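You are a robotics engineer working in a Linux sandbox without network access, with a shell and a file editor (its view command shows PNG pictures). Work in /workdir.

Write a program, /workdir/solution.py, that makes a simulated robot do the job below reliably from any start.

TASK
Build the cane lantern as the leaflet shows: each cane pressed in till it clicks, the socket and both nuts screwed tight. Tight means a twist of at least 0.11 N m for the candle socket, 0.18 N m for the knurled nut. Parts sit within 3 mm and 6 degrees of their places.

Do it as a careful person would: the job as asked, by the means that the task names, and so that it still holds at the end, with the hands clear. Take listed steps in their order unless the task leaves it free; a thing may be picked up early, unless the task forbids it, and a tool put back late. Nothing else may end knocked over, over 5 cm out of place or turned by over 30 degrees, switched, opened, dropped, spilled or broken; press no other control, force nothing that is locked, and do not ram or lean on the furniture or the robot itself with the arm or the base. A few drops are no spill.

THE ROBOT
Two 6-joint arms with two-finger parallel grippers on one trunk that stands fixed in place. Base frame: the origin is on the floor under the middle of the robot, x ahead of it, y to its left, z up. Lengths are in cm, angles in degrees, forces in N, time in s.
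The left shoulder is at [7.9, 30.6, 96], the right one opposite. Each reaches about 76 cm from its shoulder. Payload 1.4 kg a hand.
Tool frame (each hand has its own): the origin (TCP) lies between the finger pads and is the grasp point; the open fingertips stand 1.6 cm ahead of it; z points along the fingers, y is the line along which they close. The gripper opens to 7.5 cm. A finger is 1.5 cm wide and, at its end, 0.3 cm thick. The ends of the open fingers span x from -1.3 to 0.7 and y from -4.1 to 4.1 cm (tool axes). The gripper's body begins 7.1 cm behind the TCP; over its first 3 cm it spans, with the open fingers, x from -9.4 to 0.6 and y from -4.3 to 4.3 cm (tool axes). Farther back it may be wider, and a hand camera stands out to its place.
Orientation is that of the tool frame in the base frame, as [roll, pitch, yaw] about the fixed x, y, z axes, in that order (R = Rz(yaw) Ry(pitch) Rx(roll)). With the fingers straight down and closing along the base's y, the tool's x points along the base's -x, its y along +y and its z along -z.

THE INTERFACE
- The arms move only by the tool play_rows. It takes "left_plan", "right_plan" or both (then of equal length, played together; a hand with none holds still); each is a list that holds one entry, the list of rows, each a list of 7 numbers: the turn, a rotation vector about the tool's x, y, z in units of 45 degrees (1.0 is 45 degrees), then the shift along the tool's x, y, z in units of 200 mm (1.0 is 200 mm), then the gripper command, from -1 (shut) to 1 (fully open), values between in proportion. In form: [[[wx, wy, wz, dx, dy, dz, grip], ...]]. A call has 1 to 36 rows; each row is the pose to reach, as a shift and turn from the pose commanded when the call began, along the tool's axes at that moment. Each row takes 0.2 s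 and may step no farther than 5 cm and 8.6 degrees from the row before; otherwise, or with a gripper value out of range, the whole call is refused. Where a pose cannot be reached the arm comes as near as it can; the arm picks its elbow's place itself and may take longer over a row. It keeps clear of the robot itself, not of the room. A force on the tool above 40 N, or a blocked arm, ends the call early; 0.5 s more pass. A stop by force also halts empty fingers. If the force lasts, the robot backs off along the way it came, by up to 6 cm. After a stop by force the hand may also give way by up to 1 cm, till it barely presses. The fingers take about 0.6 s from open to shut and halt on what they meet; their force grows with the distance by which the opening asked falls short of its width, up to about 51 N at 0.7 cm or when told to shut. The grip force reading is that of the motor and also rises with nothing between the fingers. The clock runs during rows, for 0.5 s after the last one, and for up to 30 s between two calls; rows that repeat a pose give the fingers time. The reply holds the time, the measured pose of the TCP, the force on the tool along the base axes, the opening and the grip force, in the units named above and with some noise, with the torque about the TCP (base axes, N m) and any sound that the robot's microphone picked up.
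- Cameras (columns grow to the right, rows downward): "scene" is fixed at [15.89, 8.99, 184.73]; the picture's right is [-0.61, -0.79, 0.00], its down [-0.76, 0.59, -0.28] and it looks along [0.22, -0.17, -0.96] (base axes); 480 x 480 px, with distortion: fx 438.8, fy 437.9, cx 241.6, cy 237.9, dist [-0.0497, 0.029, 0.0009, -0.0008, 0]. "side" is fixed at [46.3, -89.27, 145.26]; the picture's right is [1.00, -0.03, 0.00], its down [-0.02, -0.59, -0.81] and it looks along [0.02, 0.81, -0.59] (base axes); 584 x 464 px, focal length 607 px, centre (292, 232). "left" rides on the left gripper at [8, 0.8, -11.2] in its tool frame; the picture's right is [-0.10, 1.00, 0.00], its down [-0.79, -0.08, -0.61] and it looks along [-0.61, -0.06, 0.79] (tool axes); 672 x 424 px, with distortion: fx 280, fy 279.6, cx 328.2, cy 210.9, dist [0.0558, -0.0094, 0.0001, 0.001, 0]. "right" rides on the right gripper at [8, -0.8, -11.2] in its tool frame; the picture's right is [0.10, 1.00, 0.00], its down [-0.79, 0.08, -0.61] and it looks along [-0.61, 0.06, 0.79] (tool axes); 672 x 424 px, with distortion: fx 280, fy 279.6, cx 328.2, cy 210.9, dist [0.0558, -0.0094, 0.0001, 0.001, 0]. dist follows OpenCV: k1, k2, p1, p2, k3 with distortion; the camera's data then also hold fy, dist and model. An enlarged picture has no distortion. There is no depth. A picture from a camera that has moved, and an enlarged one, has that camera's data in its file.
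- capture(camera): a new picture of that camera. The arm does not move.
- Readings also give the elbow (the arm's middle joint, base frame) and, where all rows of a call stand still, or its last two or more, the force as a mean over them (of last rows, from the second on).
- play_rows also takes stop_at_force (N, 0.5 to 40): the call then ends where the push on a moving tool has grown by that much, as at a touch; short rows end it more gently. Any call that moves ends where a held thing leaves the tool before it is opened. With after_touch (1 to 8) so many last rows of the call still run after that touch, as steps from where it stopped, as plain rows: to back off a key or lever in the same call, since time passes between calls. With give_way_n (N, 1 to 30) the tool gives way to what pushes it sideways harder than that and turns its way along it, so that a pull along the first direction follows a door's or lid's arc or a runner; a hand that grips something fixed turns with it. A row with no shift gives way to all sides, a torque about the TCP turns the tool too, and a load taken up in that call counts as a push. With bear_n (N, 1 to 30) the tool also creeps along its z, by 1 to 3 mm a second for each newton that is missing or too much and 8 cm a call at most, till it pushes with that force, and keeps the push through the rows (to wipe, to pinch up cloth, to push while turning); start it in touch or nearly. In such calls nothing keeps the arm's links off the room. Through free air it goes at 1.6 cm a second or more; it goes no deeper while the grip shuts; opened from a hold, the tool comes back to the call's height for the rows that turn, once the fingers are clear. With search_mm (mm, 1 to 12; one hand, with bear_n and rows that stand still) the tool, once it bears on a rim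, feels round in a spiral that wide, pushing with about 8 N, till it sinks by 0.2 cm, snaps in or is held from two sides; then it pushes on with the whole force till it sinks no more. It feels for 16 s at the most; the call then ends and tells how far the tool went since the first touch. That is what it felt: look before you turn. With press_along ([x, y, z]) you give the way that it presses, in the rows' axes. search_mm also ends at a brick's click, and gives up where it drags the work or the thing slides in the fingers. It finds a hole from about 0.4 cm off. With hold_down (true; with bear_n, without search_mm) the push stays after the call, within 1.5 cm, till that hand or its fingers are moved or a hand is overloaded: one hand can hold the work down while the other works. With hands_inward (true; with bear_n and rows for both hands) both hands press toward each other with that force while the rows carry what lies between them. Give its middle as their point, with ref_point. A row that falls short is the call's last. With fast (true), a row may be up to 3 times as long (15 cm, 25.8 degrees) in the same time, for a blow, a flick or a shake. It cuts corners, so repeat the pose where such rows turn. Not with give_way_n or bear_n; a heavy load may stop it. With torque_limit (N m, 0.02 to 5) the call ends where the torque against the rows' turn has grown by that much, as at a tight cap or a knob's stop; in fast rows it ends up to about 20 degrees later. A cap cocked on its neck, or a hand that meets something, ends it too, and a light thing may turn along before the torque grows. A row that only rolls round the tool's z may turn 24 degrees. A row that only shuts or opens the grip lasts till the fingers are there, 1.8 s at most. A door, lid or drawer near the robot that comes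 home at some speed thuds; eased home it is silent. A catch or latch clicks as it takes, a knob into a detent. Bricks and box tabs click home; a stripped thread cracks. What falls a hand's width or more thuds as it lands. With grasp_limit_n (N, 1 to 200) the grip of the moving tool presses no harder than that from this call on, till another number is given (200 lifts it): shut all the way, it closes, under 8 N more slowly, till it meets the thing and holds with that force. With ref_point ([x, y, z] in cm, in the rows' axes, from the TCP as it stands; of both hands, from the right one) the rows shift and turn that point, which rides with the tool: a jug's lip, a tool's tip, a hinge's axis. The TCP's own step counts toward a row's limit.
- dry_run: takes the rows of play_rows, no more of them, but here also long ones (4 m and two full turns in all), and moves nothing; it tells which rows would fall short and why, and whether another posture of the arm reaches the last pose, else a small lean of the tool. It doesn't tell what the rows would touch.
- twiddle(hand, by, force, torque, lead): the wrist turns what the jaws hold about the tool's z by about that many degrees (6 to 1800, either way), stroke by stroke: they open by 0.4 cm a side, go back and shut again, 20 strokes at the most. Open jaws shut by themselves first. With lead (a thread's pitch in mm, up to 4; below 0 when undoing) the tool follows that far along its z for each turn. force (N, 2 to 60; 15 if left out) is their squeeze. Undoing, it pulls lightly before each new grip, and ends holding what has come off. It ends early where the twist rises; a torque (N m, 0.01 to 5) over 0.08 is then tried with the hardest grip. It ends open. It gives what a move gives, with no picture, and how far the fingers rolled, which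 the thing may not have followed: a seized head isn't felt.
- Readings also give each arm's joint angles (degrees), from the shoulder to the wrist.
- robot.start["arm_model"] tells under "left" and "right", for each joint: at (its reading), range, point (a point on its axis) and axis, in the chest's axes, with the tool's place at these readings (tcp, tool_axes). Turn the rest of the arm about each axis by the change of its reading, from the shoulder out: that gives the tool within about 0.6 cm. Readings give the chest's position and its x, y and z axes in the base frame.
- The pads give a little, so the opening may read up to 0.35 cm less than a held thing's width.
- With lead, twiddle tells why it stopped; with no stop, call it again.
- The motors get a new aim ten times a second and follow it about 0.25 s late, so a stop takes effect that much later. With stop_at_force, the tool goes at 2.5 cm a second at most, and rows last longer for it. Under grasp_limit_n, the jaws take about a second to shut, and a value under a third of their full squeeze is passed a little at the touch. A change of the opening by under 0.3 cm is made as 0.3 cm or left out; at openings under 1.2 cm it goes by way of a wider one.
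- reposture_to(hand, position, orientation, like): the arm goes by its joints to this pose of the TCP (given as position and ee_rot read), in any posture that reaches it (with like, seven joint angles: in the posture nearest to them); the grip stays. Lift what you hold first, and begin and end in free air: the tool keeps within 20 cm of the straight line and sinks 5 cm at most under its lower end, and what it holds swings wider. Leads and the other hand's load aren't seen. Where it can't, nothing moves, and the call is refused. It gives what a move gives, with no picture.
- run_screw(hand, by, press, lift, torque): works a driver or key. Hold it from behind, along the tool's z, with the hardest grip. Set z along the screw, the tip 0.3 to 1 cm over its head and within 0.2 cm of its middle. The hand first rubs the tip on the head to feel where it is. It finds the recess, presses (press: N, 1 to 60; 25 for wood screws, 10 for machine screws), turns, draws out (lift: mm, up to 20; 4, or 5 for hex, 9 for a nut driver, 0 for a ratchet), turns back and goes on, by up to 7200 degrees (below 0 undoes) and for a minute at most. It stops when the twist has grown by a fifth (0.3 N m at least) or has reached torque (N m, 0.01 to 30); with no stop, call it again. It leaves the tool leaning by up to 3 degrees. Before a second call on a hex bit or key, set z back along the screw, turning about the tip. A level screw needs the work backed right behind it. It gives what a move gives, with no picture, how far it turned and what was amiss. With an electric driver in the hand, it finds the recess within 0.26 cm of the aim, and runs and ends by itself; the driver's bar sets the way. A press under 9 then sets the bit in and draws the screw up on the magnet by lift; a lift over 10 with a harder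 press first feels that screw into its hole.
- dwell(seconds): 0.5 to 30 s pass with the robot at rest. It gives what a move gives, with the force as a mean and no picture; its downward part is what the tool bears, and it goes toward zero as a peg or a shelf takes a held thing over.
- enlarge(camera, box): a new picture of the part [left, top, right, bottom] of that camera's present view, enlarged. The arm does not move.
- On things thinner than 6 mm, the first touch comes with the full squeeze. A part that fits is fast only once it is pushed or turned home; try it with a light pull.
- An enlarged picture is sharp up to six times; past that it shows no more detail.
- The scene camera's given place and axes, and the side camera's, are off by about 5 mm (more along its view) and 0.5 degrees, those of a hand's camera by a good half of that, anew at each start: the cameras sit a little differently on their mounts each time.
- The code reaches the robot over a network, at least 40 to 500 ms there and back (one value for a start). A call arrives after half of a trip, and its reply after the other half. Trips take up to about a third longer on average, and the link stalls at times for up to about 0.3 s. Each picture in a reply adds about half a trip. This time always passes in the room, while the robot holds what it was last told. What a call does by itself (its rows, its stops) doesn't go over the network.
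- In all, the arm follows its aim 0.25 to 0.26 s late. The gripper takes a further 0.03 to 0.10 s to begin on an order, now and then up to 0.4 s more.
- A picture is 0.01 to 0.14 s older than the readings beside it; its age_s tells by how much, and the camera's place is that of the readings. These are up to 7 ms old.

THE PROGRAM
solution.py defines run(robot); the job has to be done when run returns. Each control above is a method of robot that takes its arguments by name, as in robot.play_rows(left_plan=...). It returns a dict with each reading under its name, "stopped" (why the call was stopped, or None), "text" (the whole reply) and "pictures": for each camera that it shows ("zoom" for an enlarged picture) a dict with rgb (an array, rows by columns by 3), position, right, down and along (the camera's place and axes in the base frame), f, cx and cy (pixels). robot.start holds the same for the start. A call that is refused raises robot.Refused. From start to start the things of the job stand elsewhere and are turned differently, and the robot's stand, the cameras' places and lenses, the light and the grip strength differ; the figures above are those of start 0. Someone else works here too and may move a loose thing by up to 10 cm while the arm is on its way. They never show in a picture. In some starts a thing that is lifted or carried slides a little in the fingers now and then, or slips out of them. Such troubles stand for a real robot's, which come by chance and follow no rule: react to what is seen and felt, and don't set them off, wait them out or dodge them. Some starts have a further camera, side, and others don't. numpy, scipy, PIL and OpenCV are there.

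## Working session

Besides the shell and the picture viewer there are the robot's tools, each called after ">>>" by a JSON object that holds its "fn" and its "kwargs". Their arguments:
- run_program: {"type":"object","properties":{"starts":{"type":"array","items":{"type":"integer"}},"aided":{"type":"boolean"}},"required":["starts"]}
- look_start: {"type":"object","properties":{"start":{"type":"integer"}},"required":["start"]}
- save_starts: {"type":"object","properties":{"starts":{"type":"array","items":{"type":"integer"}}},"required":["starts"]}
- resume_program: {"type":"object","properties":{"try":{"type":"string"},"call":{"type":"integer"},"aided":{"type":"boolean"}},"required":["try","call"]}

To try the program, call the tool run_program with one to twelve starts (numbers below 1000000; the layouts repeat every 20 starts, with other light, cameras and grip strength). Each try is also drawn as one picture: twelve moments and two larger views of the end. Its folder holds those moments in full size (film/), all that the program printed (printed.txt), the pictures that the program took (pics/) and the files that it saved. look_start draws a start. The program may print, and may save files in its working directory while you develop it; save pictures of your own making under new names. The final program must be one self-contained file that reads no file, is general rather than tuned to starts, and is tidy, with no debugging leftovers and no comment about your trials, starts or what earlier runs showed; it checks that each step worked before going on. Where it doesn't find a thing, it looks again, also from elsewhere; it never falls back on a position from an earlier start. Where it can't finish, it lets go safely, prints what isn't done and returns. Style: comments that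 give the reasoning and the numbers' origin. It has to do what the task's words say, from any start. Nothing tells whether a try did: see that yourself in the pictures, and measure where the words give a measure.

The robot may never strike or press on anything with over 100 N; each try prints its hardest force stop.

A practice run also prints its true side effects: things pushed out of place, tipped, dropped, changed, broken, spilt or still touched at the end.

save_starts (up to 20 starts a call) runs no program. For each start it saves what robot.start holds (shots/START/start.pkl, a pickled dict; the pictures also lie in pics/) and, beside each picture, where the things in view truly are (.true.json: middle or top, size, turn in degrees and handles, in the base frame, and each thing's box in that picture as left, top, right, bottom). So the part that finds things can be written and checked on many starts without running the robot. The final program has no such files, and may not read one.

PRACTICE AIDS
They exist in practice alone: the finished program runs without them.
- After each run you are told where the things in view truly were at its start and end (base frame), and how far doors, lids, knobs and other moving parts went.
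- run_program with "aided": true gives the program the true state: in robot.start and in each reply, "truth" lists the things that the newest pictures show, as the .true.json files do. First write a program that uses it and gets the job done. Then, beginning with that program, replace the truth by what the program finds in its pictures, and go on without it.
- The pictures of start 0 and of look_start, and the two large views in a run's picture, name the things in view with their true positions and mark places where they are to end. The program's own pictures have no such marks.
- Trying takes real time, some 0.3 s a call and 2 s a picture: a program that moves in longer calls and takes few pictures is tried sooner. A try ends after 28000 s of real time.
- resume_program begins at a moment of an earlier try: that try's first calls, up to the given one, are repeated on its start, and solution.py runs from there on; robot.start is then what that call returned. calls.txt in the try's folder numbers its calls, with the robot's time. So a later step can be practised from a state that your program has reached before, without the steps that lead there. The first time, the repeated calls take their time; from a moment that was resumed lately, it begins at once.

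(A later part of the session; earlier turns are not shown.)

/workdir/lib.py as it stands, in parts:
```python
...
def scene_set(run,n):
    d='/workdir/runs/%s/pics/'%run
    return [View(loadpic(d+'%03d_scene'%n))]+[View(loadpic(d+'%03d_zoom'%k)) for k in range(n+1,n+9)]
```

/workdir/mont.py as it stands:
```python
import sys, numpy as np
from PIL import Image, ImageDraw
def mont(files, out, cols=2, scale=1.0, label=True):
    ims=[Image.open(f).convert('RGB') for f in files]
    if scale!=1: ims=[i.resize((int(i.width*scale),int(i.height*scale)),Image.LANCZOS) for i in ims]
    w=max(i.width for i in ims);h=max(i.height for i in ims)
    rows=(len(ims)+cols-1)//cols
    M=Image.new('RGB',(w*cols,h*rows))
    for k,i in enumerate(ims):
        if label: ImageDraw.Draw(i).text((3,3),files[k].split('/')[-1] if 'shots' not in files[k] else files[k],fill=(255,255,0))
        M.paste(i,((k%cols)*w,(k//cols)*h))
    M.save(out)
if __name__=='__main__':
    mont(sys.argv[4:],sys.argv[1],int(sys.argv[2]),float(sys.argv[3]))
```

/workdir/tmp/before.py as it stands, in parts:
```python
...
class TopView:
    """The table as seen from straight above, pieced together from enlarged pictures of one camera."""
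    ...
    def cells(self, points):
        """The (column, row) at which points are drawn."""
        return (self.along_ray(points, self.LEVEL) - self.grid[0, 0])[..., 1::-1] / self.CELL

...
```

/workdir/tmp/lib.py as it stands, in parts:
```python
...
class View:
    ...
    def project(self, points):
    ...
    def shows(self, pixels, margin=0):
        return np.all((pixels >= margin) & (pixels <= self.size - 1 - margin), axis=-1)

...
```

```bash
cd /workdir && cat src/c_view.py src/f_survey.py
```

```text
# ---------------------------------------------------------------- pictures

class View:
    """A picture with its camera."""

    def __init__(self, picture, pose=None):
        self.rgb = picture.get('rgb')
        self.pose = self.stated_pose(picture) if pose is None else pose
        self.f = np.array([picture['f'], picture.get('fy', picture['f'])], float)
        self.centre = np.array([picture['cx'], picture['cy']], float)
        self.dist = np.array(picture.get('dist', [0] * 5), float)
        self.size = np.array(self.rgb.shape[1::-1])
        self.gripper = []  # corner points of its body and of each finger, if the camera rides on a hand
        self._tones = None

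    @staticmethod
    def stated_pose(picture):
        axes = np.array([picture['right'], picture['down'], picture['along']], float).T
        return frame(picture['position'], squared_up(axes))

    @property
    def tones(self):
        if self._tones is None:
            self._tones = tones_of(cv2.GaussianBlur(self.rgb.astype(np.float32), (0, 0), 1.0))
        return self._tones

    def project(self, points):
        X = (np.asarray(points, float) - self.pose[:3, 3]) @ self.pose[:3, :3]
        depth = np.maximum(X[..., 2], 0.5)
        x, y = X[..., 0] / depth, X[..., 1] / depth
        if self.dist.any():
            k1, k2, p1, p2, k3 = self.dist
            r = np.minimum(x * x + y * y, 2.5)  # beyond the picture's corners the polynomial would fold back
            g = 1 + r * (k1 + r * (k2 + r * k3))
            x, y = x * g + 2 * p1 * x * y + p2 * (r + 2 * x * x), y * g + p1 * (r + 2 * y * y) + 2 * p2 * x * y
        return np.stack([x, y], -1) * self.f + self.centre

    def shows(self, pixels, margin=0):
        return np.all((pixels >= margin) & (pixels <= self.size - 1 - margin), axis=-1)

    def covered(self, pixels):
        """Which pixels show the gripper."""
        hidden = np.zeros(len(pixels), bool)
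        for corners in self.gripper:
            sides = ConvexHull(self.project(corners)).equations
            hidden |= np.all(pixels @ sides[:, :2].T + sides[:, 2] < 0, 1)
        return hidden

    def clear(self, points):
        """Which points lie in the picture and not behind the gripper."""
        pixels = self.project(points)
        return self.shows(pixels, 4) & ~self.covered(pixels)

    def pixels_per_cm(self, point):
        return self.f[0] / max((point - self.pose[:3, 3]) @ self.pose[:3, 2], 1.0)

    def box_round(self, points):
        """The part of the picture that holds these points, or None if they are out of sight."""
        pixels = self.project(points)
        low, high = np.maximum(pixels.min(0), 0), np.minimum(pixels.max(0), self.size)
        return [int(v) for v in np.r_[low, high]] if np.all(high - low > 12) else None


WARM, GREEN, LIGHT = 0, 1, 2


def tones_of(rgb):
    """Log colour ratios, which shade and exposure hardly change, and log brightness.

    Against the blue-grey table WARM is about +1 for wood and brass and +0.2 for the candle.  GREEN is about
    +0.3 for brass, -0.05 for wood and +0.03 for the glass.
    """
    r, g, b = np.log(np.moveaxis(rgb, -1, 0) + 8)
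    return np.stack([r - b, g - (r + b) / 2, (r + g) / 2], -1).astype(np.float32)


def sampled(image, pixels):
    pixels = pixels.astype(np.float32)
    return cv2.remap(image, pixels[..., 0], pixels[..., 1], cv2.INTER_LINEAR, borderMode=cv2.BORDER_REPLICATE)


# ---------------------------------------------------------------- finding the parts on the table

class TopView:
    """The table as seen from straight above, pieced together from enlarged pictures of one camera."""

    CELL = 0.25
    LEVEL = 1.2  # drawn for this height above the table, about the middle of the flat parts

    def __init__(self, views, table, shoulders):
        self.eye, self.table = views[0].pose[:3, 3], table
        x, y = np.meshgrid(np.arange(15, 95, self.CELL), np.arange(-70, 70, self.CELL), indexing='ij')
        self.grid = np.stack([x, y, 0 * x + table + self.LEVEL], -1)
        tones, depth = np.zeros(self.grid.shape, np.float32), np.zeros(x.shape)
        for view in views:
            pixels = view.project(self.grid)
            inside = np.minimum(pixels, view.size - 1 - pixels).min(-1).clip(0, 10) * view.f[0]
            better = (inside > depth) & ~view.covered(pixels.reshape(-1, 2)).reshape(x.shape)
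            tones[better] = sampled(cv2.GaussianBlur(view.tones, (0, 0), 1.0), pixels)[better]
            depth[better] = inside[better]

        middle = (depth > 0) & (np.abs(x - 55) < 18) & (np.abs(y) < 45)  # most of this is bare table
        self.warm, self.green, self.light = np.moveaxis(tones - np.median(tones[middle], 0), -1, 0)
        plain = (depth > 0) & (np.abs(self.warm) < 0.07) & (np.abs(self.green) < 0.04) & (np.abs(self.light) < 0.45)
        _, labels, stats, _ = cv2.connectedComponentsWithStats(self.opened(plain, 1.5), connectivity=4)
        self.top = self.filled(labels == 1 + np.argmax(stats[1:, cv2.CC_STAT_AREA]))
        self.in_sight = depth > 0
        self.timber = (self.warm > 0.35) & self.top
        self.brass = self.timber & (self.green > 0.075)
        self.unclaimed = self.top.copy()
        self.likely = np.min([flat_distance(self.grid, s) for s in shoulders], 0) < 76  # the arms' reach

    def opened(self, mask, size):
        return cv2.morphologyEx(mask.astype(np.uint8), cv2.MORPH_OPEN, np.ones([int(size / self.CELL) | 1] * 2))

    @staticmethod
    def filled(mask):
        hull = cv2.convexHull(cv2.findNonZero(mask.astype(np.uint8)))
        return cv2.fillConvexPoly(np.zeros(mask.shape, np.uint8), hull, 1) > 0

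    def distance_to(self, mask):
        return cv2.distanceTransform((~mask).astype(np.uint8), cv2.DIST_L2, 5) * self.CELL

    def along_ray(self, points, height):
        """Where the camera's rays through these points pass a height above the table."""
        ray = np.asarray(points, float) - self.eye
        return self.eye + ray * (self.table + height - self.eye[2]) / ray[..., 2:]

    def cells(self, points):
        """The (column, row) at which points are drawn."""
        return (self.along_ray(points, self.LEVEL) - self.grid[0, 0])[..., 1::-1] / self.CELL

    def bare(self, points):
        """Whether points at the table's height lie on its top and in front of the leaflet."""
        return sampled((self.top & self.likely).astype(np.float32), self.cells(points)[None])[0]

    def mean_over(self, image, region):
        """At each cell, the mean of the image over a region of offsets (x, y) from it."""
        span = np.arange(-15, 15.01, self.CELL)
        kernel = region(*np.meshgrid(span, span, indexing='ij')).astype(np.float32)
        return cv2.filter2D(image.astype(np.float32), -1, kernel / kernel.sum(), borderType=cv2.BORDER_CONSTANT)

    def band(self, image, inner, outer):
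        return self.mean_over(image, lambda x, y: (np.hypot(x, y) >= inner) & (np.hypot(x, y) < outer))

    def best(self, score, least, shape, height=LEVEL):
        """The place on the table with the highest score, which is then claimed; None if it is under least."""
        score = np.where(self.unclaimed & self.likely, cv2.GaussianBlur(score, (0, 0), 1), -np.inf)
        cell = np.unravel_index(np.argmax(score), score.shape)
        if score[cell] < least:
            return None
        pose = upright(np.r_[self.along_ray(self.grid[cell], height)[:2], self.table])
        self.claim(shape, pose)
        return pose

    def claim(self, shape, pose):
        drawn = np.zeros(self.top.shape, np.uint8)
        for barrel in shape.barrels + shape.screens:
            corners = self.cells(carried(pose, Shape([barrel]).hull(0.5)))
            cv2.fillConvexPoly(drawn, cv2.convexHull(np.int32(np.round(corners))), 1)
        self.unclaimed &= drawn == 0

    def rack(self, side):
        length, width = np.array(RACK_SIZE) / 2
        inside = self.mean_over(self.timber, lambda x, y: (np.abs(x) < length) & (np.abs(y) < width))
        around = self.mean_over(self.timber, lambda x, y: (np.abs(x) < length + 2) & (np.abs(y) < width + 1.5))
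        return self.best(np.where(self.grid[..., 1] * side > 0, 1.5 * inside - around, 0), 0.55, FULL_RACK)

    def foot(self, shape):
        """A wooden disc that is not hollow.  Once the ring is on, that is what shows, and it is drawn larger."""
        height = max(high for _, _, radius, _, high, _ in shape.barrels if radius > RING_BORE) - 0.8
        bore, rim = np.array([RING_BORE, PLATE_RADIUS]) * (1 + height / (self.eye[2] - self.table))
        inside = np.minimum(2 * self.band(self.timber, 0, bore), self.band(self.timber, bore, rim))
        pose = self.best(inside - self.band(self.timber, rim, rim + 1.5), 0.5, Shape(), height)
        if pose is None:
            return None
        posts = (STATIONS[list(POSTS), None] + np.linspace(2.5, 9, 14)[:, None] * UP)
        brass = cv2.GaussianBlur(self.brass.astype(np.float32), (0, 0), 2)
        turned = [pose @ upright(0, yaw) for yaw in range(0, 180, 2)]
        pose = max(turned, key=lambda T: sampled(brass, self.cells(carried(T, posts))).sum())
        self.claim(shape, pose)
        return pose

    def ring(self):
        timber = self.timber & self.unclaimed
        score = (self.band(timber, RING_BORE, PLATE_RADIUS) - self.band(timber, 0, RING_BORE)
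                 - 0.5 * self.band(timber, PLATE_RADIUS, PLATE_RADIUS + 1.5))
        return self.best(score, 0.6, RING, 0.7)

    def leave_out_leaflets(self):
        """The leaflet's drawings pass for parts.  They are the large wooden patches left, and all behind them."""
        timber = cv2.morphologyEx((self.timber & self.unclaimed).astype(np.uint8), cv2.MORPH_CLOSE, np.ones((5, 5)))
        _, labels = cv2.connectedComponents(self.opened(timber, 1.0))
        wooden = np.bincount(labels.ravel(), ~self.brass.ravel()) * self.CELL ** 2
        drawings = (wooden > 15)[labels] & (labels > 0)
        self.likely &= self.distance_to(np.logical_or.accumulate(drawings, 0)) > 2.5

    def brass_disc(self, shape, height):
        """A socket or a nut.  The other kit's washer lies between them in size, so the rim must be where it belongs."""
        brass, radius = self.brass & self.unclaimed, shape.radius
        clear = self.band(self.in_sight & ~brass, radius + 0.2, radius + 0.7)
        return self.best(self.band(brass, 0, radius - 0.1) + clear - 1, 0.55, shape, height)

    def drab(self):
        """The cells that hold no strong colour."""
        return self.distance_to((np.abs(self.warm) > 0.4) | (np.abs(self.green) > 0.07) | ~self.top) > 0.6

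    def candle(self):
        """A pale spot that, unlike the leaflet's paper, stands out from the table on every side."""
        pale = self.drab() * (self.warm + 0.15 * self.light.clip(0))
        sides = [self.mean_over(pale, lambda x, y, d=d: np.hypot(x - d[0], y - d[1]) < 0.8)
                 for d in 3 * toward(np.arange(0, 360, 45))]
        return self.best(self.band(pale, 0, 1.9) - np.max(sides, 0), 0.03, CANDLE, CANDLE.height / 2)

    def up_along(self, image, heights):
        """At each cell, the mean of the image where the camera sees these heights above it."""
        return np.mean([sampled(image, self.cells(self.grid + (z - self.LEVEL) * UP)) for z in heights], 0)

    def tint(self):
        """The faint green of glass, and the cells in which it can be told."""
        usable = self.drab() & self.unclaimed
        return usable * self.green.clip(-0.01, 0.03), usable

    def glass(self):
        """Only its wall shows: rings at several heights."""
        tint, usable = self.tint()
        wall, share = (self.up_along(self.band(image, GLASS.radius - 0.5, GLASS.radius), np.linspace(0.5, 7.1, 7))
                       for image in (tint, usable))
        return self.best(wall / np.maximum(share, 0.6) - self.band(tint, 6, 9), 0.011, GLASS)

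    def stray_wood(self):
        return (self.timber & ~self.brass & self.unclaimed).astype(np.float32)

    def cane(self):
        wood = self.stray_wood()
        return self.best(self.up_along(wood, np.linspace(0.7, 7.5, 9)) - self.band(wood, 1, 2), 0.3, CANE)

    def fallen(self, image, least, shape):
        """A bar of a fallen part's size, at any turn."""
        def bar(yaw, margin):
            (c, s, _), (length, width) = toward(yaw), (shape.laid[0].height / 2 + margin, shape.height / 2 + margin)
            return self.mean_over(image, lambda x, y: (abs(c * x + s * y) < length) & (abs(c * y - s * x) < width))

        yaws = np.arange(0, 180, 7.5)
        scores = np.array([bar(yaw, 0) - bar(yaw, 1.5) / 2 for yaw in yaws])
        pose = self.best(scores.max(0), least, Shape(), shape.height / 2)
        if pose is None:
            return None
        column, row = np.int32(np.round(self.cells(pose[:3, 3] + shape.height / 2 * UP)))
        return pose @ upright(0, yaws[np.argmax(scores[:, row, column])])

    def other_things(self):
        """Barrels over whatever else stands on the table, as tall as the other kit's pegs."""
        odd = self.opened((np.abs(self.warm) > 0.15) & self.unclaimed & (self.distance_to(~self.top) > 1), 1.0)
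        lattice = (slice(None, None, 6),) * 2
        return [(x, y, 1.0, self.table, self.table + 10) for x, y, _ in self.grid[lattice][odd[lattice] > 0]]
```

```bash
cd /workdir && cat src/g_bench.py
```

```text
# ---------------------------------------------------------------- what stands where

LARGE = ('foot', 'left rack', 'right rack')
LOOSE = ('socket', 'candle', 'glass', 'ring', 'nut 1', 'nut 2')

# How far a thing may differ from where it was noted, as three shifts and three turns.
ANYWHERE = [2, 2, 2, 6, 6, 6]  # seen by an arm that is not calibrated yet
ON_TABLE = [1.5, 1.5, 0.3, 0.3, 0.3, 3]
IN_HAND = [0.2, 0.12, 0.15, 0.7, 2, 1]  # in the tool's axes: the pads leave it free mainly in x and about y
SLID = [0.6, 0.12, 0.6, 0.7, 8, 1]


def clearance(points, barrels):
    """The least distance from points to barrels (x, y, radius, bottom, top), each taken down to the table."""
    if len(barrels) == 0:
        return np.inf
    aside = flat_distance(points[:, None], barrels[:, :3]) - barrels[:, 2]
    above = points[:, 2:] - barrels[:, 4]
    return (np.hypot(aside.clip(0), above.clip(0)) + np.maximum(aside, above).clip(max=0)).min()


def hidden(eye, points, barrels):
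    """The share of points that barrels hide from eye."""
    return np.any([ray_hits(eye, points, barrel, 0) < 1 for barrel in barrels], 0).mean()


def beyond(eye, points, height):
    """Where the rays from eye through points come down to a height."""
    return eye + (points - eye) * (eye[2] - height) / np.maximum(eye[2] - points[:, 2:], 0.1)


def levelled(T, height):
    return upright(np.r_[T[:2, 3], height], bearing(T[:3, 0]))


class Calibration:
    """Least squares over sightings of level plates, for the arms' offsets and camera seats and the plates' poses."""

    # How large each unknown may be.  Per arm: four terms for each joint's offset (the robot's description gives
    # 2 to 6 degrees in all), then the seat's shifts and turns.  Per plate: x, y and yaw.  Last, the table.
    ARM_SPREAD = np.r_[[0.6, 1.2, 1.2, 2.5, 2, 3.5], [0.7] * 6, [0.5] * 6, [0.4] * 6, [0.3] * 3, [0.35] * 3]
    SPREAD = np.r_[ARM_SPREAD, ARM_SPREAD, [1, 1, 10] * 2, 0.3]

    def __init__(self, arms, plates):
        self.arms, self.surveyed, self.plates = arms, plates, dict(plates)
        self.sightings = []
        self.x = np.zeros(len(self.SPREAD))

    def count(self, arm):
        return sum(sighting[0] is arm for sighting in self.sightings)

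    def add(self, arm, name, seen):
        self.sightings.append((arm, name, arm.q, arm.read, seen))
        for _ in range(4):
            normal, pull = np.diag(self.SPREAD ** -2), -self.x / self.SPREAD ** 2
            for sighting in self.sightings:
                miss, slopes = self.linearised(*sighting)
                weighted = slopes.T / np.sqrt(1 + miss @ miss / 20)  # a stray sighting counts for less
                normal, pull = normal + weighted @ slopes, pull + weighted @ miss
            self.x += np.linalg.solve(normal, pull)
            for each, own in zip(self.arms, self.x[:60].reshape(2, 30)):
                each.offset_terms = own[:24].reshape(4, 6).copy()
                each.seat = each.stated_seat @ frame(own[24:27], rot(own[27:]))
            for plate, (x, y, yaw) in zip(self.surveyed, self.x[60:66].reshape(2, 3)):
                self.plates[plate] = nudged(self.surveyed[plate], np.array([x, y, self.x[66], 0, 0, yaw]))

    def discord(self):
        """The mean square of the sightings' misses, in units of their noise."""
        return np.mean([np.sum(self.linearised(*sighting)[0] ** 2) for sighting in self.sightings])

    def linearised(self, arm, name, q, read, seen):
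        """A sighting's miss and its slopes, in units of its noise: 0.2 degrees, and what that makes at its range."""
        tool = arm.as_true(read, q)
        camera = tool @ arm.seat
        plate = camera @ seen

        def at_plate(twists, origin):
            return np.vstack([twists[:3] + np.radians(np.cross(twists[3:].T, plate[:3, 3] - origin)).T, twists[3:]])

        joints = at_plate(arm.forward(q + arm.offsets(q))[1], tool[:3, 3])
        slopes = np.zeros((6, len(self.x)))
        own, its = 30 * self.arms.index(arm), 60 + 3 * list(self.surveyed).index(name)
        slopes[:, own:own + 24] = np.tile(joints, 4) * arm.offset_basis(q).ravel()
        slopes[:, own + 24:own + 30] = at_plate(np.kron(np.eye(2), camera[:3, :3]), camera[:3, 3])
        slopes[[0, 1, 5, 2], [its, its + 1, its + 2, 66]] = -1
        noise = np.repeat([np.radians(0.2) * np.linalg.norm(seen[:3, 3]), 0.2], 3)
        return gap_to(plate, self.plates[name]) / noise, slopes / noise[:, None]


class Bench:
    """The table and the things on it."""

    def __init__(self, robot, arms):
        self.robot, self.arms = robot, arms
        self.table = 74.0  # a table's usual height; calibrate() measures it
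        self.shapes = {name: SHAPES[kind_of(name)] for name in LOOSE}
        # The shapes of foot and racks change as the work goes on.
        self.shapes.update({'foot': FOOT, 'left rack': FULL_RACK, 'right rack': FULL_RACK})
        self.poses = {}
        self.others = []
        self.top_view = None
        self.scene_error = np.zeros(3)

    def scene_views(self):
        whole = View(self.robot.capture(camera='scene')['pictures']['scene'])
        corners = np.array([[0, 0, 0], [0, 33, 0], [33, 0, 0], [33, 33, 0]])
        boxes = [whole.box_round(corners + [x, y, self.table]) for x in (20, 53) for y in (-66, -33, 0, 33)]
        return [whole] + [View(self.robot.enlarge(camera='scene', box=box)['pictures']['zoom']) for box in boxes if box]

    def read_off(self, views, names, error, others=()):
        """Find the named things in pictures from one place.  Large ones come first, so as to rule them out."""
        top, shift = TopView(views, self.table, [arm.shoulder for arm in self.arms]), np.r_[error, 0, 0, 0]
        top.claim(Shape(screens=[(x, y, radius, 0, top.LEVEL, NOTHING) for x, y, radius, *_ in others]),
                  upright(self.table * UP))
        for name in set(self.poses) - set(names):
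            top.claim(self.shapes[name], nudged(self.poses[name], shift))
        large = {'left rack': lambda: top.rack(1), 'right rack': lambda: top.rack(-1),
                 'foot': lambda: top.foot(self.shapes['foot']), 'ring': top.ring}
        small = {'socket': lambda: top.brass_disc(SOCKET, 1.0), 'nut': lambda: top.brass_disc(NUT, 0.8),
                 'candle': top.candle, 'glass': top.glass, 'cane': top.cane,
                 FALLEN + 'glass': lambda: top.fallen(top.tint()[0], 0.006, SHAPES[FALLEN + 'glass']),
                 FALLEN + 'cane': lambda: top.fallen(top.stray_wood(), 0.35, SHAPES[FALLEN + 'cane'])}
        found = {name: finder() for name, finder in large.items() if name in names}
        top.leave_out_leaflets()
        found.update({name: finder() for kind, finder in small.items() for name in names if kind_of(name) == kind})
        return top, {name: nudged(T, -shift) for name, T in found.items() if T is not None}

    def survey(self, names):
        """Find things with the scene camera, and those that it does not show with the hands' cameras."""
        for arm in self.arms:
            self.park(arm)
        self.top_view, found = self.read_off(self.scene_views(), names, self.scene_error)
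        self.others = self.top_view.other_things()
        missing = [name for name in names if name not in found]
        for name, pose in found.items():
            self.note_found(name, pose)
        for (reach, swing), arm in product(((26, 35), (38, 10), (38, 50), (26, -15)), self.arms):
            if missing:
                heading = -swing * arm.outward
                position = np.r_[(arm.shoulder + reach * toward(heading))[:2], self.table + 22]
                self.travel(arm, hand_pose(position, heading, 10))
                missing = self.scout(arm, missing)
        if missing:
            raise Lost(missing[0])

    def seek(self, name):
        """Find a part that may have fallen over.  Returns the name under which it is noted, or None."""
        for arm in self.arms:
            self.park(arm)
        views, guesses, seen = self.scene_views(), (name, FALLEN + name), []
        for guess in guesses:
            self.poses.pop(guess, None)
            self.shapes[guess] = SHAPES[kind_of(guess)]
        for guess in guesses:
            self.poses.update(self.read_off(views, [guess], self.scene_error, self.others)[1])
            if guess in self.poses:
                with suppress(Lost):
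                    seen.append((self.look_out(guess, 0.65), guess, self.poses[guess]))
                del self.poses[guess]
        if not seen:
            return None
        _, guess, self.poses[guess] = max(seen, key=lambda sighting: sighting[0])
        return guess

    def note_found(self, name, pose):
        if name == 'foot' and name in self.poses:  # from above, the foot looks the same after half a turn
            turn = bearing(pose[:3, 0]) - bearing(self.poses[name][:3, 0])
            pose = pose @ upright(0, wrapped(turn, 180) - turn)
        self.poses[name] = pose

    def scout(self, arm, names):
        """Search a hand camera's whole picture; what it seems to show is checked.  Returns the names still missing."""
        missing = list(names)
        for name, pose in self.read_off([arm.look()], names, np.zeros(3))[1].items():
            known = dict(self.poses)
            try:
                self.note_found(name, pose)
                self.spot(arm, name, 3.0, 0.7)
                missing.remove(name)
            except Lost:
                self.poses = known
        return missing

    def barrels(self, without=(), near=None):
        """All that a hand has to keep clear of."""
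        rows = list(self.others)
        for name, pose in self.poses.items():
            if name not in without:
                for x, y, radius, low, high, _ in self.shapes[name].barrels + self.shapes[name].screens:
                    rows.append((*carried(pose, [x, y, 0])[:2], radius, pose[2, 3] + low, pose[2, 3] + high + 0.2))
        rows = np.array(rows).reshape(-1, 5)
        return rows if near is None else rows[flat_distance(rows[:, :3], near) - rows[:, 2] < 22]

    @contextmanager
    def leaving_out(self, names):
        """For planning as if these things had been taken away."""
        poses, self.poses = self.poses, {name: pose for name, pose in self.poses.items() if name not in names}
        yield
        self.poses = poses

    # Getting about

    def headroom(self):
        return self.barrels()[:, 4].max(initial=self.table + POST_TOP) - self.table + 2

    def climb(self, arm, pose, room, bulk=None):
        """The way up from a pose till hand and load are room above the table."""
        lowest = carried(pose, arm.bulk() if bulk is None else bulk)[:, 2].min()
        return arm.way_up(pose, max(self.table + room - lowest, 0))

    def travel(self, arm, goal, opening=None):
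        """Up, across on the level and down to goal.  An empty hand passes above everything; a load goes as low
        as it can, so that it would not fall far; on the way the soft arm may dip by 1.5 cm."""
        for other in self.arms:
            if other is not arm:
                self.park(other)
        barrels, headroom, bulk = self.barrels(), self.headroom(), arm.bulk()
        least = max(carried(T, bulk)[:, 2].min() for T in (arm.pose, goal)) - self.table
        for room in np.r_[np.arange(least, headroom, 1.5) if arm.load else [], headroom]:
            up, down = self.climb(arm, arm.pose, room), self.climb(arm, goal, room)[::-1]
            if all(clearance(carried(T, bulk), barrels) > 2.3 for T in up[-1:] + arm.sweep(up[-1], down[0], 8)):
                break
        arm.move(*up, up[-1], down[0], speed=12 if arm.load else 18, opening=opening)  # a pause keeps the corner sharp
        if not np.allclose(down[0], goal):
            arm.move(*down[1:], goal, speed=10)

    def park(self, arm):
        """Out to the side, where the arm hides nothing of the table and leaves the other one room."""
        swing = 70 * arm.outward
        goal = hand_pose(np.r_[(arm.shoulder + 27 * toward(swing))[:2], arm.shoulder[2] + 2], swing, 10)
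        if flat_distance(arm.pose[:3, 3], goal[:3, 3]) > 4:
            arm.move(*self.climb(arm, arm.pose, self.headroom()), goal, speed=20)

    def nearest_arm(self, point):
        return min(self.arms, key=lambda arm: flat_distance(arm.shoulder, point))

    # Seeing

    def spot(self, arm, name, reach, least=0.55):
        """Look at a thing, which may be reach cm off, and note where it stands.  Returns the fit's support."""
        guess = levelled(self.poses[name], self.table)
        view = arm.look(carried(guess, self.shapes[name].hull(reach + 0.5)))
        fit = self.best_fit(arm, name, view, guess, ON_TABLE, reach, least)
        self.poses[name] = fit.pose
        return fit.support

    def glance(self, arm, name, reach, least=0.55):
        """Spot a thing that was seen a moment ago, unless too little of it shows from here."""
        view, pose = arm.view_from(arm.pose, arm.width), self.poses[name]
        points = outline(self.as_seen(arm, name, pose), carried(inv(pose), view.pose[:3, 3]))[0]
        if view.clear(carried(pose, points)).sum() > 4 * self.shapes[name].radius + 12:
            self.spot(arm, name, reach, least)

    def as_seen(self, arm, name, pose):
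        """A thing's shape with all that may hide it from the camera.  A held ring can be looked through."""
        shape = self.shapes[name] + self.screens_round(pose, [name])
        if not arm.load:
            return shape
        load = RING_WALL if arm.name == 'ring' else arm.load
        return shape + load.at(carried(inv(pose) @ arm.pose, arm.held[:3, 3])).as_screen()

    def best_fit(self, arm, name, view, guess, spread, reach, least):
        """A thing's fit.  If the first is poor, a narrow search follows, since the built lantern's many edges can
        lead a wide one astray.  Other turns of foot and ring are tried only in a free view from afar."""
        shape, fits, afar = self.as_seen(arm, name, guess), [], reach > 2 and not arm.load
        turns = {'foot': (-8, 8, -16, 16), 'ring': (-8.6, 8.6)}.get(name, ()) if afar else ()
        for yaw, width in [(0, reach), (0, 0.6), (0, 0.3)] + [(yaw, reach) for yaw in turns]:
            fit = Fit(view, shape, guess @ upright(0, yaw), spread, width)
            fits.append(Fit(view, shape, fit.pose, spread, 0.3) if spread is ANYWHERE else fit)
            if fits[-1].support > 0.82:
                break
        fit = max(fits, key=lambda f: f.support)
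        if name == 'foot' and afar:  # only the posts tell one station from the next
            turned = [fit.pose @ upright(0, STATION_ANGLES[k]) for k in (0, 1, -1, 2, -2, 3, -3)]
            brass = [sampled(view.tones, view.project(carried(T, POST_ENDS)))[..., GREEN].mean() for T in turned]
            other = Fit(view, shape, turned[np.argmax(brass)], spread, 0.3) if max(brass) > brass[0] + 0.05 else fit
            fit = other if other.support > fit.support - 0.03 else fit
        if fit.support < least:
            raise Lost(name)
        return fit

    def screens_round(self, pose, without=(), material=NOTHING):
        """What stands round an upright pose, as screens in its frame.  Of a part's own material, they blank its
        outline from behind as well."""
        z = pose[2, 3]
        return Shape(screens=[(*carried(inv(pose), [x, y, z])[:2], r, low - z, high - z, material)
                              for x, y, r, low, high in self.barrels(without, near=pose[:3, 3])])

    def stand_off(self, arm, near, marker):
        """A pose of the hand on its way to this one, with the load low over the table and seen against it, and
        with the marker in view but far enough off to be safe if it has been moved."""
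        barrels, bulk, rim = self.barrels(near=near[:3, 3]), arm.bulk(), carried(arm.held, arm.load.hull(0.4, 5))
        wanted = carried(self.poses[marker], self.shapes[marker].hull(0)[::3])
        lowest, centre = carried(near, bulk)[:, 2].min() - self.table, (near @ arm.held)[:3, 3]
        shifts = np.array([[x, y, room - lowest]
                           for x, y, room in product(range(-24, 25, 3), range(-24, 25, 3), (3, 7, 12))])
        costs = (flat_distance(shifts, 0) + flat_distance(near[:3, 3] + shifts, arm.pose[:3, 3]) / 2
                 + 2 * (shifts[:, 2] + lowest)) / 80
        costs += (arm.load.radius + 5 - flat_distance((centre + shifts)[:, None], wanted).min(1)).clip(0) / 10
        best = (np.inf, near)
        for cost, shift in sorted(zip(costs, shifts), key=lambda option: option[0]):
            if cost > best[0]:
                break
            pose = frame(near[:3, 3] + shift, near[:3, :3])
            eye, below = carried(pose, arm.seat[:3, 3]), np.r_[(centre + shift)[:2], self.table]
            behind = beyond(eye, carried(pose, rim), self.table)
            for points in (behind, below + 5 * toward(np.arange(0, 360, 30))):
                cost += 1 - self.top_view.bare(points + self.scene_error).mean()
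            if cost < best[0] and clearance(carried(pose, bulk), barrels) > 2.4:
                cost += hidden(eye, behind, barrels) + hidden(eye, wanted, arm.load.at(centre + shift).barrels) / 2
                cost += (1 - arm.view_from(pose, arm.width).clear(wanted).mean()) / 2
                cost += max(10 - np.linalg.norm(wanted - eye, axis=1).min(), 0) / 10  # from nearer, outlines fit badly
                if cost < best[0] and arm.slack(pose) > 3:
                    best = (cost, pose)
        return best[1]

    def look_out(self, name, least=0.55):
        """Find a thing from above everything.  It may be hidden from one side."""
        point, shape = self.poses[name][:3, 3], self.shapes[name]
        arm = self.nearest_arm(point)
        for pose in self.viewpoints(arm, point, shape, 2):
            self.travel(arm, pose)
            with suppress(Lost):
                return self.spot(arm, name, 2.5, least)
        raise Lost(name)

    def calibrate(self):
        """Have both arms look at foot and ring from many sides, which tells their errors and the table's height."""
        surveyed = {name: self.poses[name] for name in ('foot', 'ring')}
        calibration = Calibration(self.arms, surveyed)
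        for arm in self.arms:
            for name in sorted(surveyed, key=lambda name: flat_distance(surveyed[name][:3, 3], arm.shoulder)):
                failures = 0
                for pose in self.viewpoints(arm, self.poses[name][:3, 3], RING, 7):
                    try:
                        self.travel(arm, pose)
                        self.sight(arm, name, calibration)
                    except Setback:
                        failures += 1
                        if failures > 2:
                            raise
        if calibration.discord() > 12:
            raise Setback('foot or ring was moved while it was being looked at')
        self.table = self.poses['foot'][2, 3]
        error = np.mean([surveyed[name][:3, 3] - self.poses[name][:3, 3] for name in surveyed], 0)
        self.scene_error += error * [1, 1, 0]
        for name in set(self.poses) - set(surveyed):
            self.poses[name] = nudged(self.poses[name], np.r_[-error, 0, 0, 0])

    def sight(self, arm, name, calibration):
        guess, reach = self.poses[name], 4.5 if calibration.count(arm) < 4 else 2.5
        view = arm.look(carried(guess, self.shapes[name].hull(reach)))
        fit = self.best_fit(arm, name, view, guess, ANYWHERE, reach, 0.7)
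        calibration.add(arm, name, inv(view.pose) @ fit.pose)
        self.poses.update(calibration.plates)

    def viewpoints(self, arm, point, shape, count):
        """Poses above everything with a shape at point in plain view: the nearest, then the most unlike postures."""
        rim, options = point + (shape.radius + 0.2) * toward(np.arange(0, 360, 30)), []
        swing, level = bearing(point - arm.shoulder), self.table + self.headroom() + 1
        barrels = [b for b in self.barrels(near=point) if flat_distance(b[:3], point) > max(b[2], shape.radius)]
        for roll, lean, back, higher in product((0, -35, 35, -70, 70), (0, 12, 25, 40), (-4, 2, 8, 14, 20, 26), (0, 8)):
            pose = hand_pose(point - back * toward(swing + roll / 2), swing + roll, lean)
            pose = raised(pose, level + higher - carried(pose, hand_points(FULL_OPENING))[:, 2].min())
            view = arm.view_from(pose, arm.opening)
            pixels, eye = view.project(rim), view.pose[:3, 3]
            steep = flat_distance(eye, point) < (1.2 if shape.holes else 2) * (eye[2] - point[2])  # or holes close up
            if steep and view.shows(pixels, 25).all() and view.covered(pixels).mean() < 0.3 and arm.slack(pose) > 3:
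                options.append((np.linalg.norm(eye - point) + 12 * hidden(eye, rim, barrels), arm.solve(pose)[0], pose))
        options.sort(key=lambda option: option[0])
        options = [option for option in options if option[0] < options[0][0] + 12]
        chosen = options[:1]
        while len(chosen) < min(count, len(options)):
            chosen.append(max(options, key=lambda o: min(np.linalg.norm((o[1] - c[1]) * [1, 1, 1, 1, 1, 0.5])
                                                         for c in chosen)))
        return [pose for _, _, pose in sorted(chosen, key=lambda c: (c is not chosen[0], c[1][5]))]
```

```bash
cd /workdir && P=runs/051_start150/pics && python3 mont.py tmp/m150.png 2 0.9 $P/147_zoom.png $P/149_zoom.png $P/161_zoom.png $P/163_zoom.png && sed -n 125,170p runs/051_start150/calls.txt | cut -c1-160
```

```text
125 296.7 s enlarge
126 297.0 s enlarge
127 297.2 s enlarge
128 297.5 s enlarge
129 297.7 s enlarge
130 297.9 s enlarge
131 298.2 s enlarge
132 298.4 s enlarge
133 304.6 s play_rows
134 304.8 s enlarge
135 310.5 s play_rows
136 310.7 s enlarge
137 313.9 s play_rows
138 314.1 s capture
139 314.3 s enlarge
140 314.5 s enlarge
141 314.7 s enlarge
142 315.0 s enlarge
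143 315.3 s enlarge
144 315.5 s enlarge
145 315.7 s enlarge
146 316.0 s enlarge
147 322.3 s play_rows
148 322.6 s enlarge
149 328.3 s play_rows
150 328.4 s enlarge
151 331.6 s play_rows
152 331.7 s capture
153 332.0 s enlarge
154 332.2 s enlarge
155 332.4 s enlarge
156 332.7 s enlarge
157 332.9 s enlarge
158 333.2 s enlarge
159 333.4 s enlarge
160 333.6 s enlarge
161 339.8 s play_rows
162 340.0 s enlarge
163 345.6 s play_rows
164 345.8 s enlarge
165 348.9 s play_rows
166 349.1 s capture
167 349.4 s enlarge
168 349.6 s enlarge
169 349.8 s enlarge
170 350.1 s enlarge
```

View /workdir/tmp/m150.png

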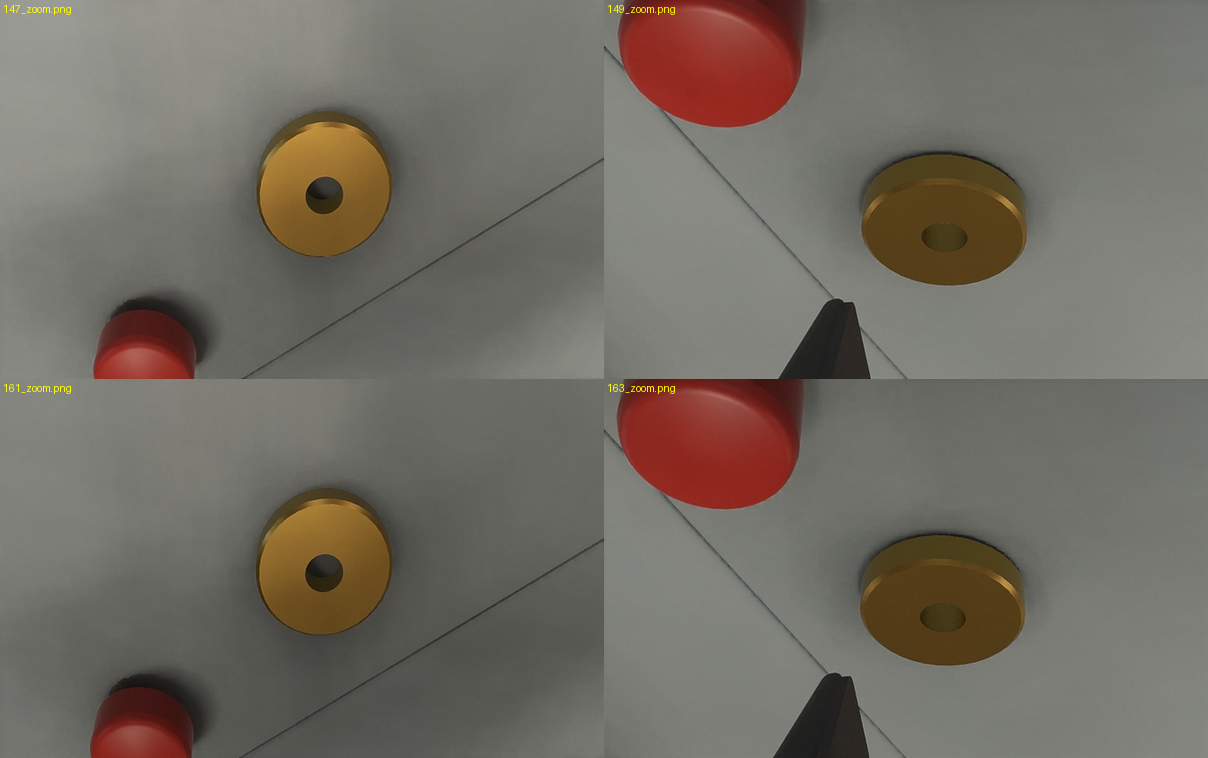

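```bash
cd /workdir && cat > t60.py <<'E'
from lib import *
vs=scene_set('051_start150',151)
top=TopView(vs,74.0,[np.array([7.9,30.6,96]),np.array([7.9,-30.6,96])])
im=np.dstack([top.timber*255,top.brass*255,top.top*80]).astype(np.uint8)[::-1,::-1]
cv2.imwrite('tmp/mask.png',cv2.resize(im,None,fx=2,fy=2,interpolation=cv2.INTER_NEAREST))
c=top.cells(np.array([31.7,-17.9,75.2]));print(c)
c0,r0=np.int32(np.round(c))
for nm in('warm','green','light'):
    print(nm);print(getattr(top,nm)[r0-12:r0+13:2,c0-12:c0+13:2])
for k,v in enumerate(vs[1:]):
    p=v.project(np.array([31.7,-17.9,75.2]))
    if v.shows(p,30):
        x,y=np.int32(p);print(k,p,v.rgb[y,x],v.rgb[y-20,x],v.rgb[y,x+20]);cv2.imwrite('tmp/z.png',v.rgb[...,::-1])
E
python3 t60.py; python3 mont.py tmp/m150.png 2 0.9 tmp/z.png runs/051_start150/pics/151_scene.png
```

```text
[208.4  66.8]
warm
[[0.03 0.02 0.03 0.03 0.05 0.07 0.06 0.05 0.04 0.02 0.03 0.02 0.02]
 [0.03 0.03 0.04 0.2  0.37 0.31 0.27 0.29 0.16 0.04 0.03 0.03 0.02]
 [0.04 0.04 0.3  0.35 0.23 0.22 0.2  0.2  0.25 0.23 0.04 0.03 0.03]
 [0.03 0.14 0.45 0.45 0.53 0.51 0.43 0.4  0.26 0.26 0.13 0.04 0.03]
 [0.03 0.42 0.65 0.8  0.54 0.33 0.48 0.78 0.55 0.25 0.26 0.05 0.04]
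 [0.03 0.6  0.88 1.   0.37 0.28 0.33 0.68 0.94 0.31 0.3  0.04 0.03]
 [0.03 0.6  0.94 0.98 0.38 0.3  0.34 0.64 0.98 0.34 0.33 0.05 0.04]
 [0.04 0.32 0.84 0.97 0.51 0.36 0.41 0.64 0.75 0.32 0.22 0.05 0.04]
 [0.03 0.05 0.67 0.85 0.85 0.53 0.46 0.45 0.37 0.36 0.08 0.04 0.04]
 [0.02 0.03 0.09 0.47 0.49 0.44 0.39 0.37 0.35 0.11 0.05 0.04 0.03]
 [0.02 0.03 0.02 0.05 0.18 0.32 0.28 0.18 0.07 0.04 0.03 0.03 0.03]
 [0.02 0.02 0.03 0.03 0.04 0.05 0.05 0.04 0.04 0.04 0.04 0.03 0.02]
 [0.02 0.02 0.02 0.02 0.02 0.03 0.03 0.03 0.04 0.03 0.03 0.03 0.02]]
green
[[ 0.   -0.01  0.   -0.01 -0.01 -0.   -0.01 -0.01 -0.01 -0.01 -0.01 -0.01  0.  ]
 [-0.    0.   -0.    0.03  0.08  0.05  0.04  0.04  0.   -0.01 -0.01  0.   -0.  ]
 [-0.   -0.01  0.06  0.09  0.06  0.04  0.04  0.04  0.05  0.02 -0.01  0.   -0.  ]
 [-0.    0.02  0.14  0.15  0.13  0.08  0.1   0.1   0.06  0.05  0.01 -0.01 -0.  ]
 [-0.01  0.1   0.2   0.19  0.11  0.09  0.17  0.21  0.07  0.06  0.05  0.   -0.  ]
 [-0.    0.14  0.22  0.19  0.09  0.08  0.11  0.2   0.17  0.07  0.06 -0.   -0.01]
 [-0.01  0.13  0.23  0.19  0.09  0.09  0.11  0.2   0.18  0.09  0.07 -0.   -0.01]
 [-0.    0.04  0.21  0.2   0.1   0.1   0.14  0.19  0.1   0.09  0.03 -0.   -0.01]
 [-0.01 -0.    0.16  0.21  0.2   0.15  0.11  0.11  0.11  0.09 -0.   -0.01 -0.  ]
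 [-0.   -0.    0.    0.11  0.17  0.16  0.13  0.12  0.08 -0.01 -0.01 -0.01 -0.01]
 [-0.    0.   -0.   -0.01  0.01  0.06  0.04  0.   -0.01 -0.01 -0.01 -0.01 -0.01]
 [-0.01 -0.    0.01 -0.   -0.01 -0.02 -0.01 -0.01 -0.   -0.01 -0.01 -0.   -0.  ]
 [ 0.    0.    0.   -0.01 -0.01 -0.01 -0.   -0.01 -0.01 -0.01 -0.   -0.01 -0.01]]
light
[[ 0.01  0.01  0.01  0.04  0.06  0.06  0.08  0.07  0.08  0.07  0.08  0.08  0.08]
 [ 0.01  0.01 -0.01  0.06  0.2   0.21  0.18 -0.03 -0.03  0.04  0.06  0.09  0.1 ]
 [ 0.02 -0.06  0.05  0.52  0.61  0.59  0.6   0.6   0.47 -0.05  0.06  0.09  0.1 ]
 [-0.03 -0.15  0.42  0.6   0.26  0.13  0.35  0.48  0.59  0.46  0.03  0.09  0.11]
 [-0.08 -0.28  0.55  0.29  0.19  0.57  0.6   0.48  0.04  0.6   0.    0.08  0.09]
 [-0.11 -0.28  0.49 -0.18  0.47  0.61  0.61  0.56  0.04  0.53  0.11  0.03  0.08]
 [-0.11 -0.29  0.43 -0.16  0.48  0.6   0.6   0.57 -0.01  0.53  0.06  0.05  0.07]
 [-0.07 -0.36  0.42  0.19  0.18  0.56  0.6   0.43 -0.05  0.57 -0.04  0.05  0.07]
 [-0.03 -0.1  -0.13  0.48  0.43  0.44  0.31  0.37  0.58  0.17  0.07  0.07  0.08]
 [-0.   -0.03 -0.12 -0.1   0.51  0.6   0.6   0.54  0.13  0.06  0.09  0.08  0.09]
 [ 0.02  0.02 -0.02 -0.06 -0.09 -0.1  -0.08 -0.03  0.07  0.11  0.1   0.1   0.09]
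 [ 0.04  0.04  0.04  0.02  0.03  0.01  0.05  0.07  0.09  0.1   0.11  0.1   0.09]
 [ 0.04  0.04  0.06  0.06  0.05  0.05  0.06  0.07  0.09  0.1   0.1   0.09  0.1 ]]
1 [206.   267.64] [255 255 180] [173 171 156] [255 255 161]
```

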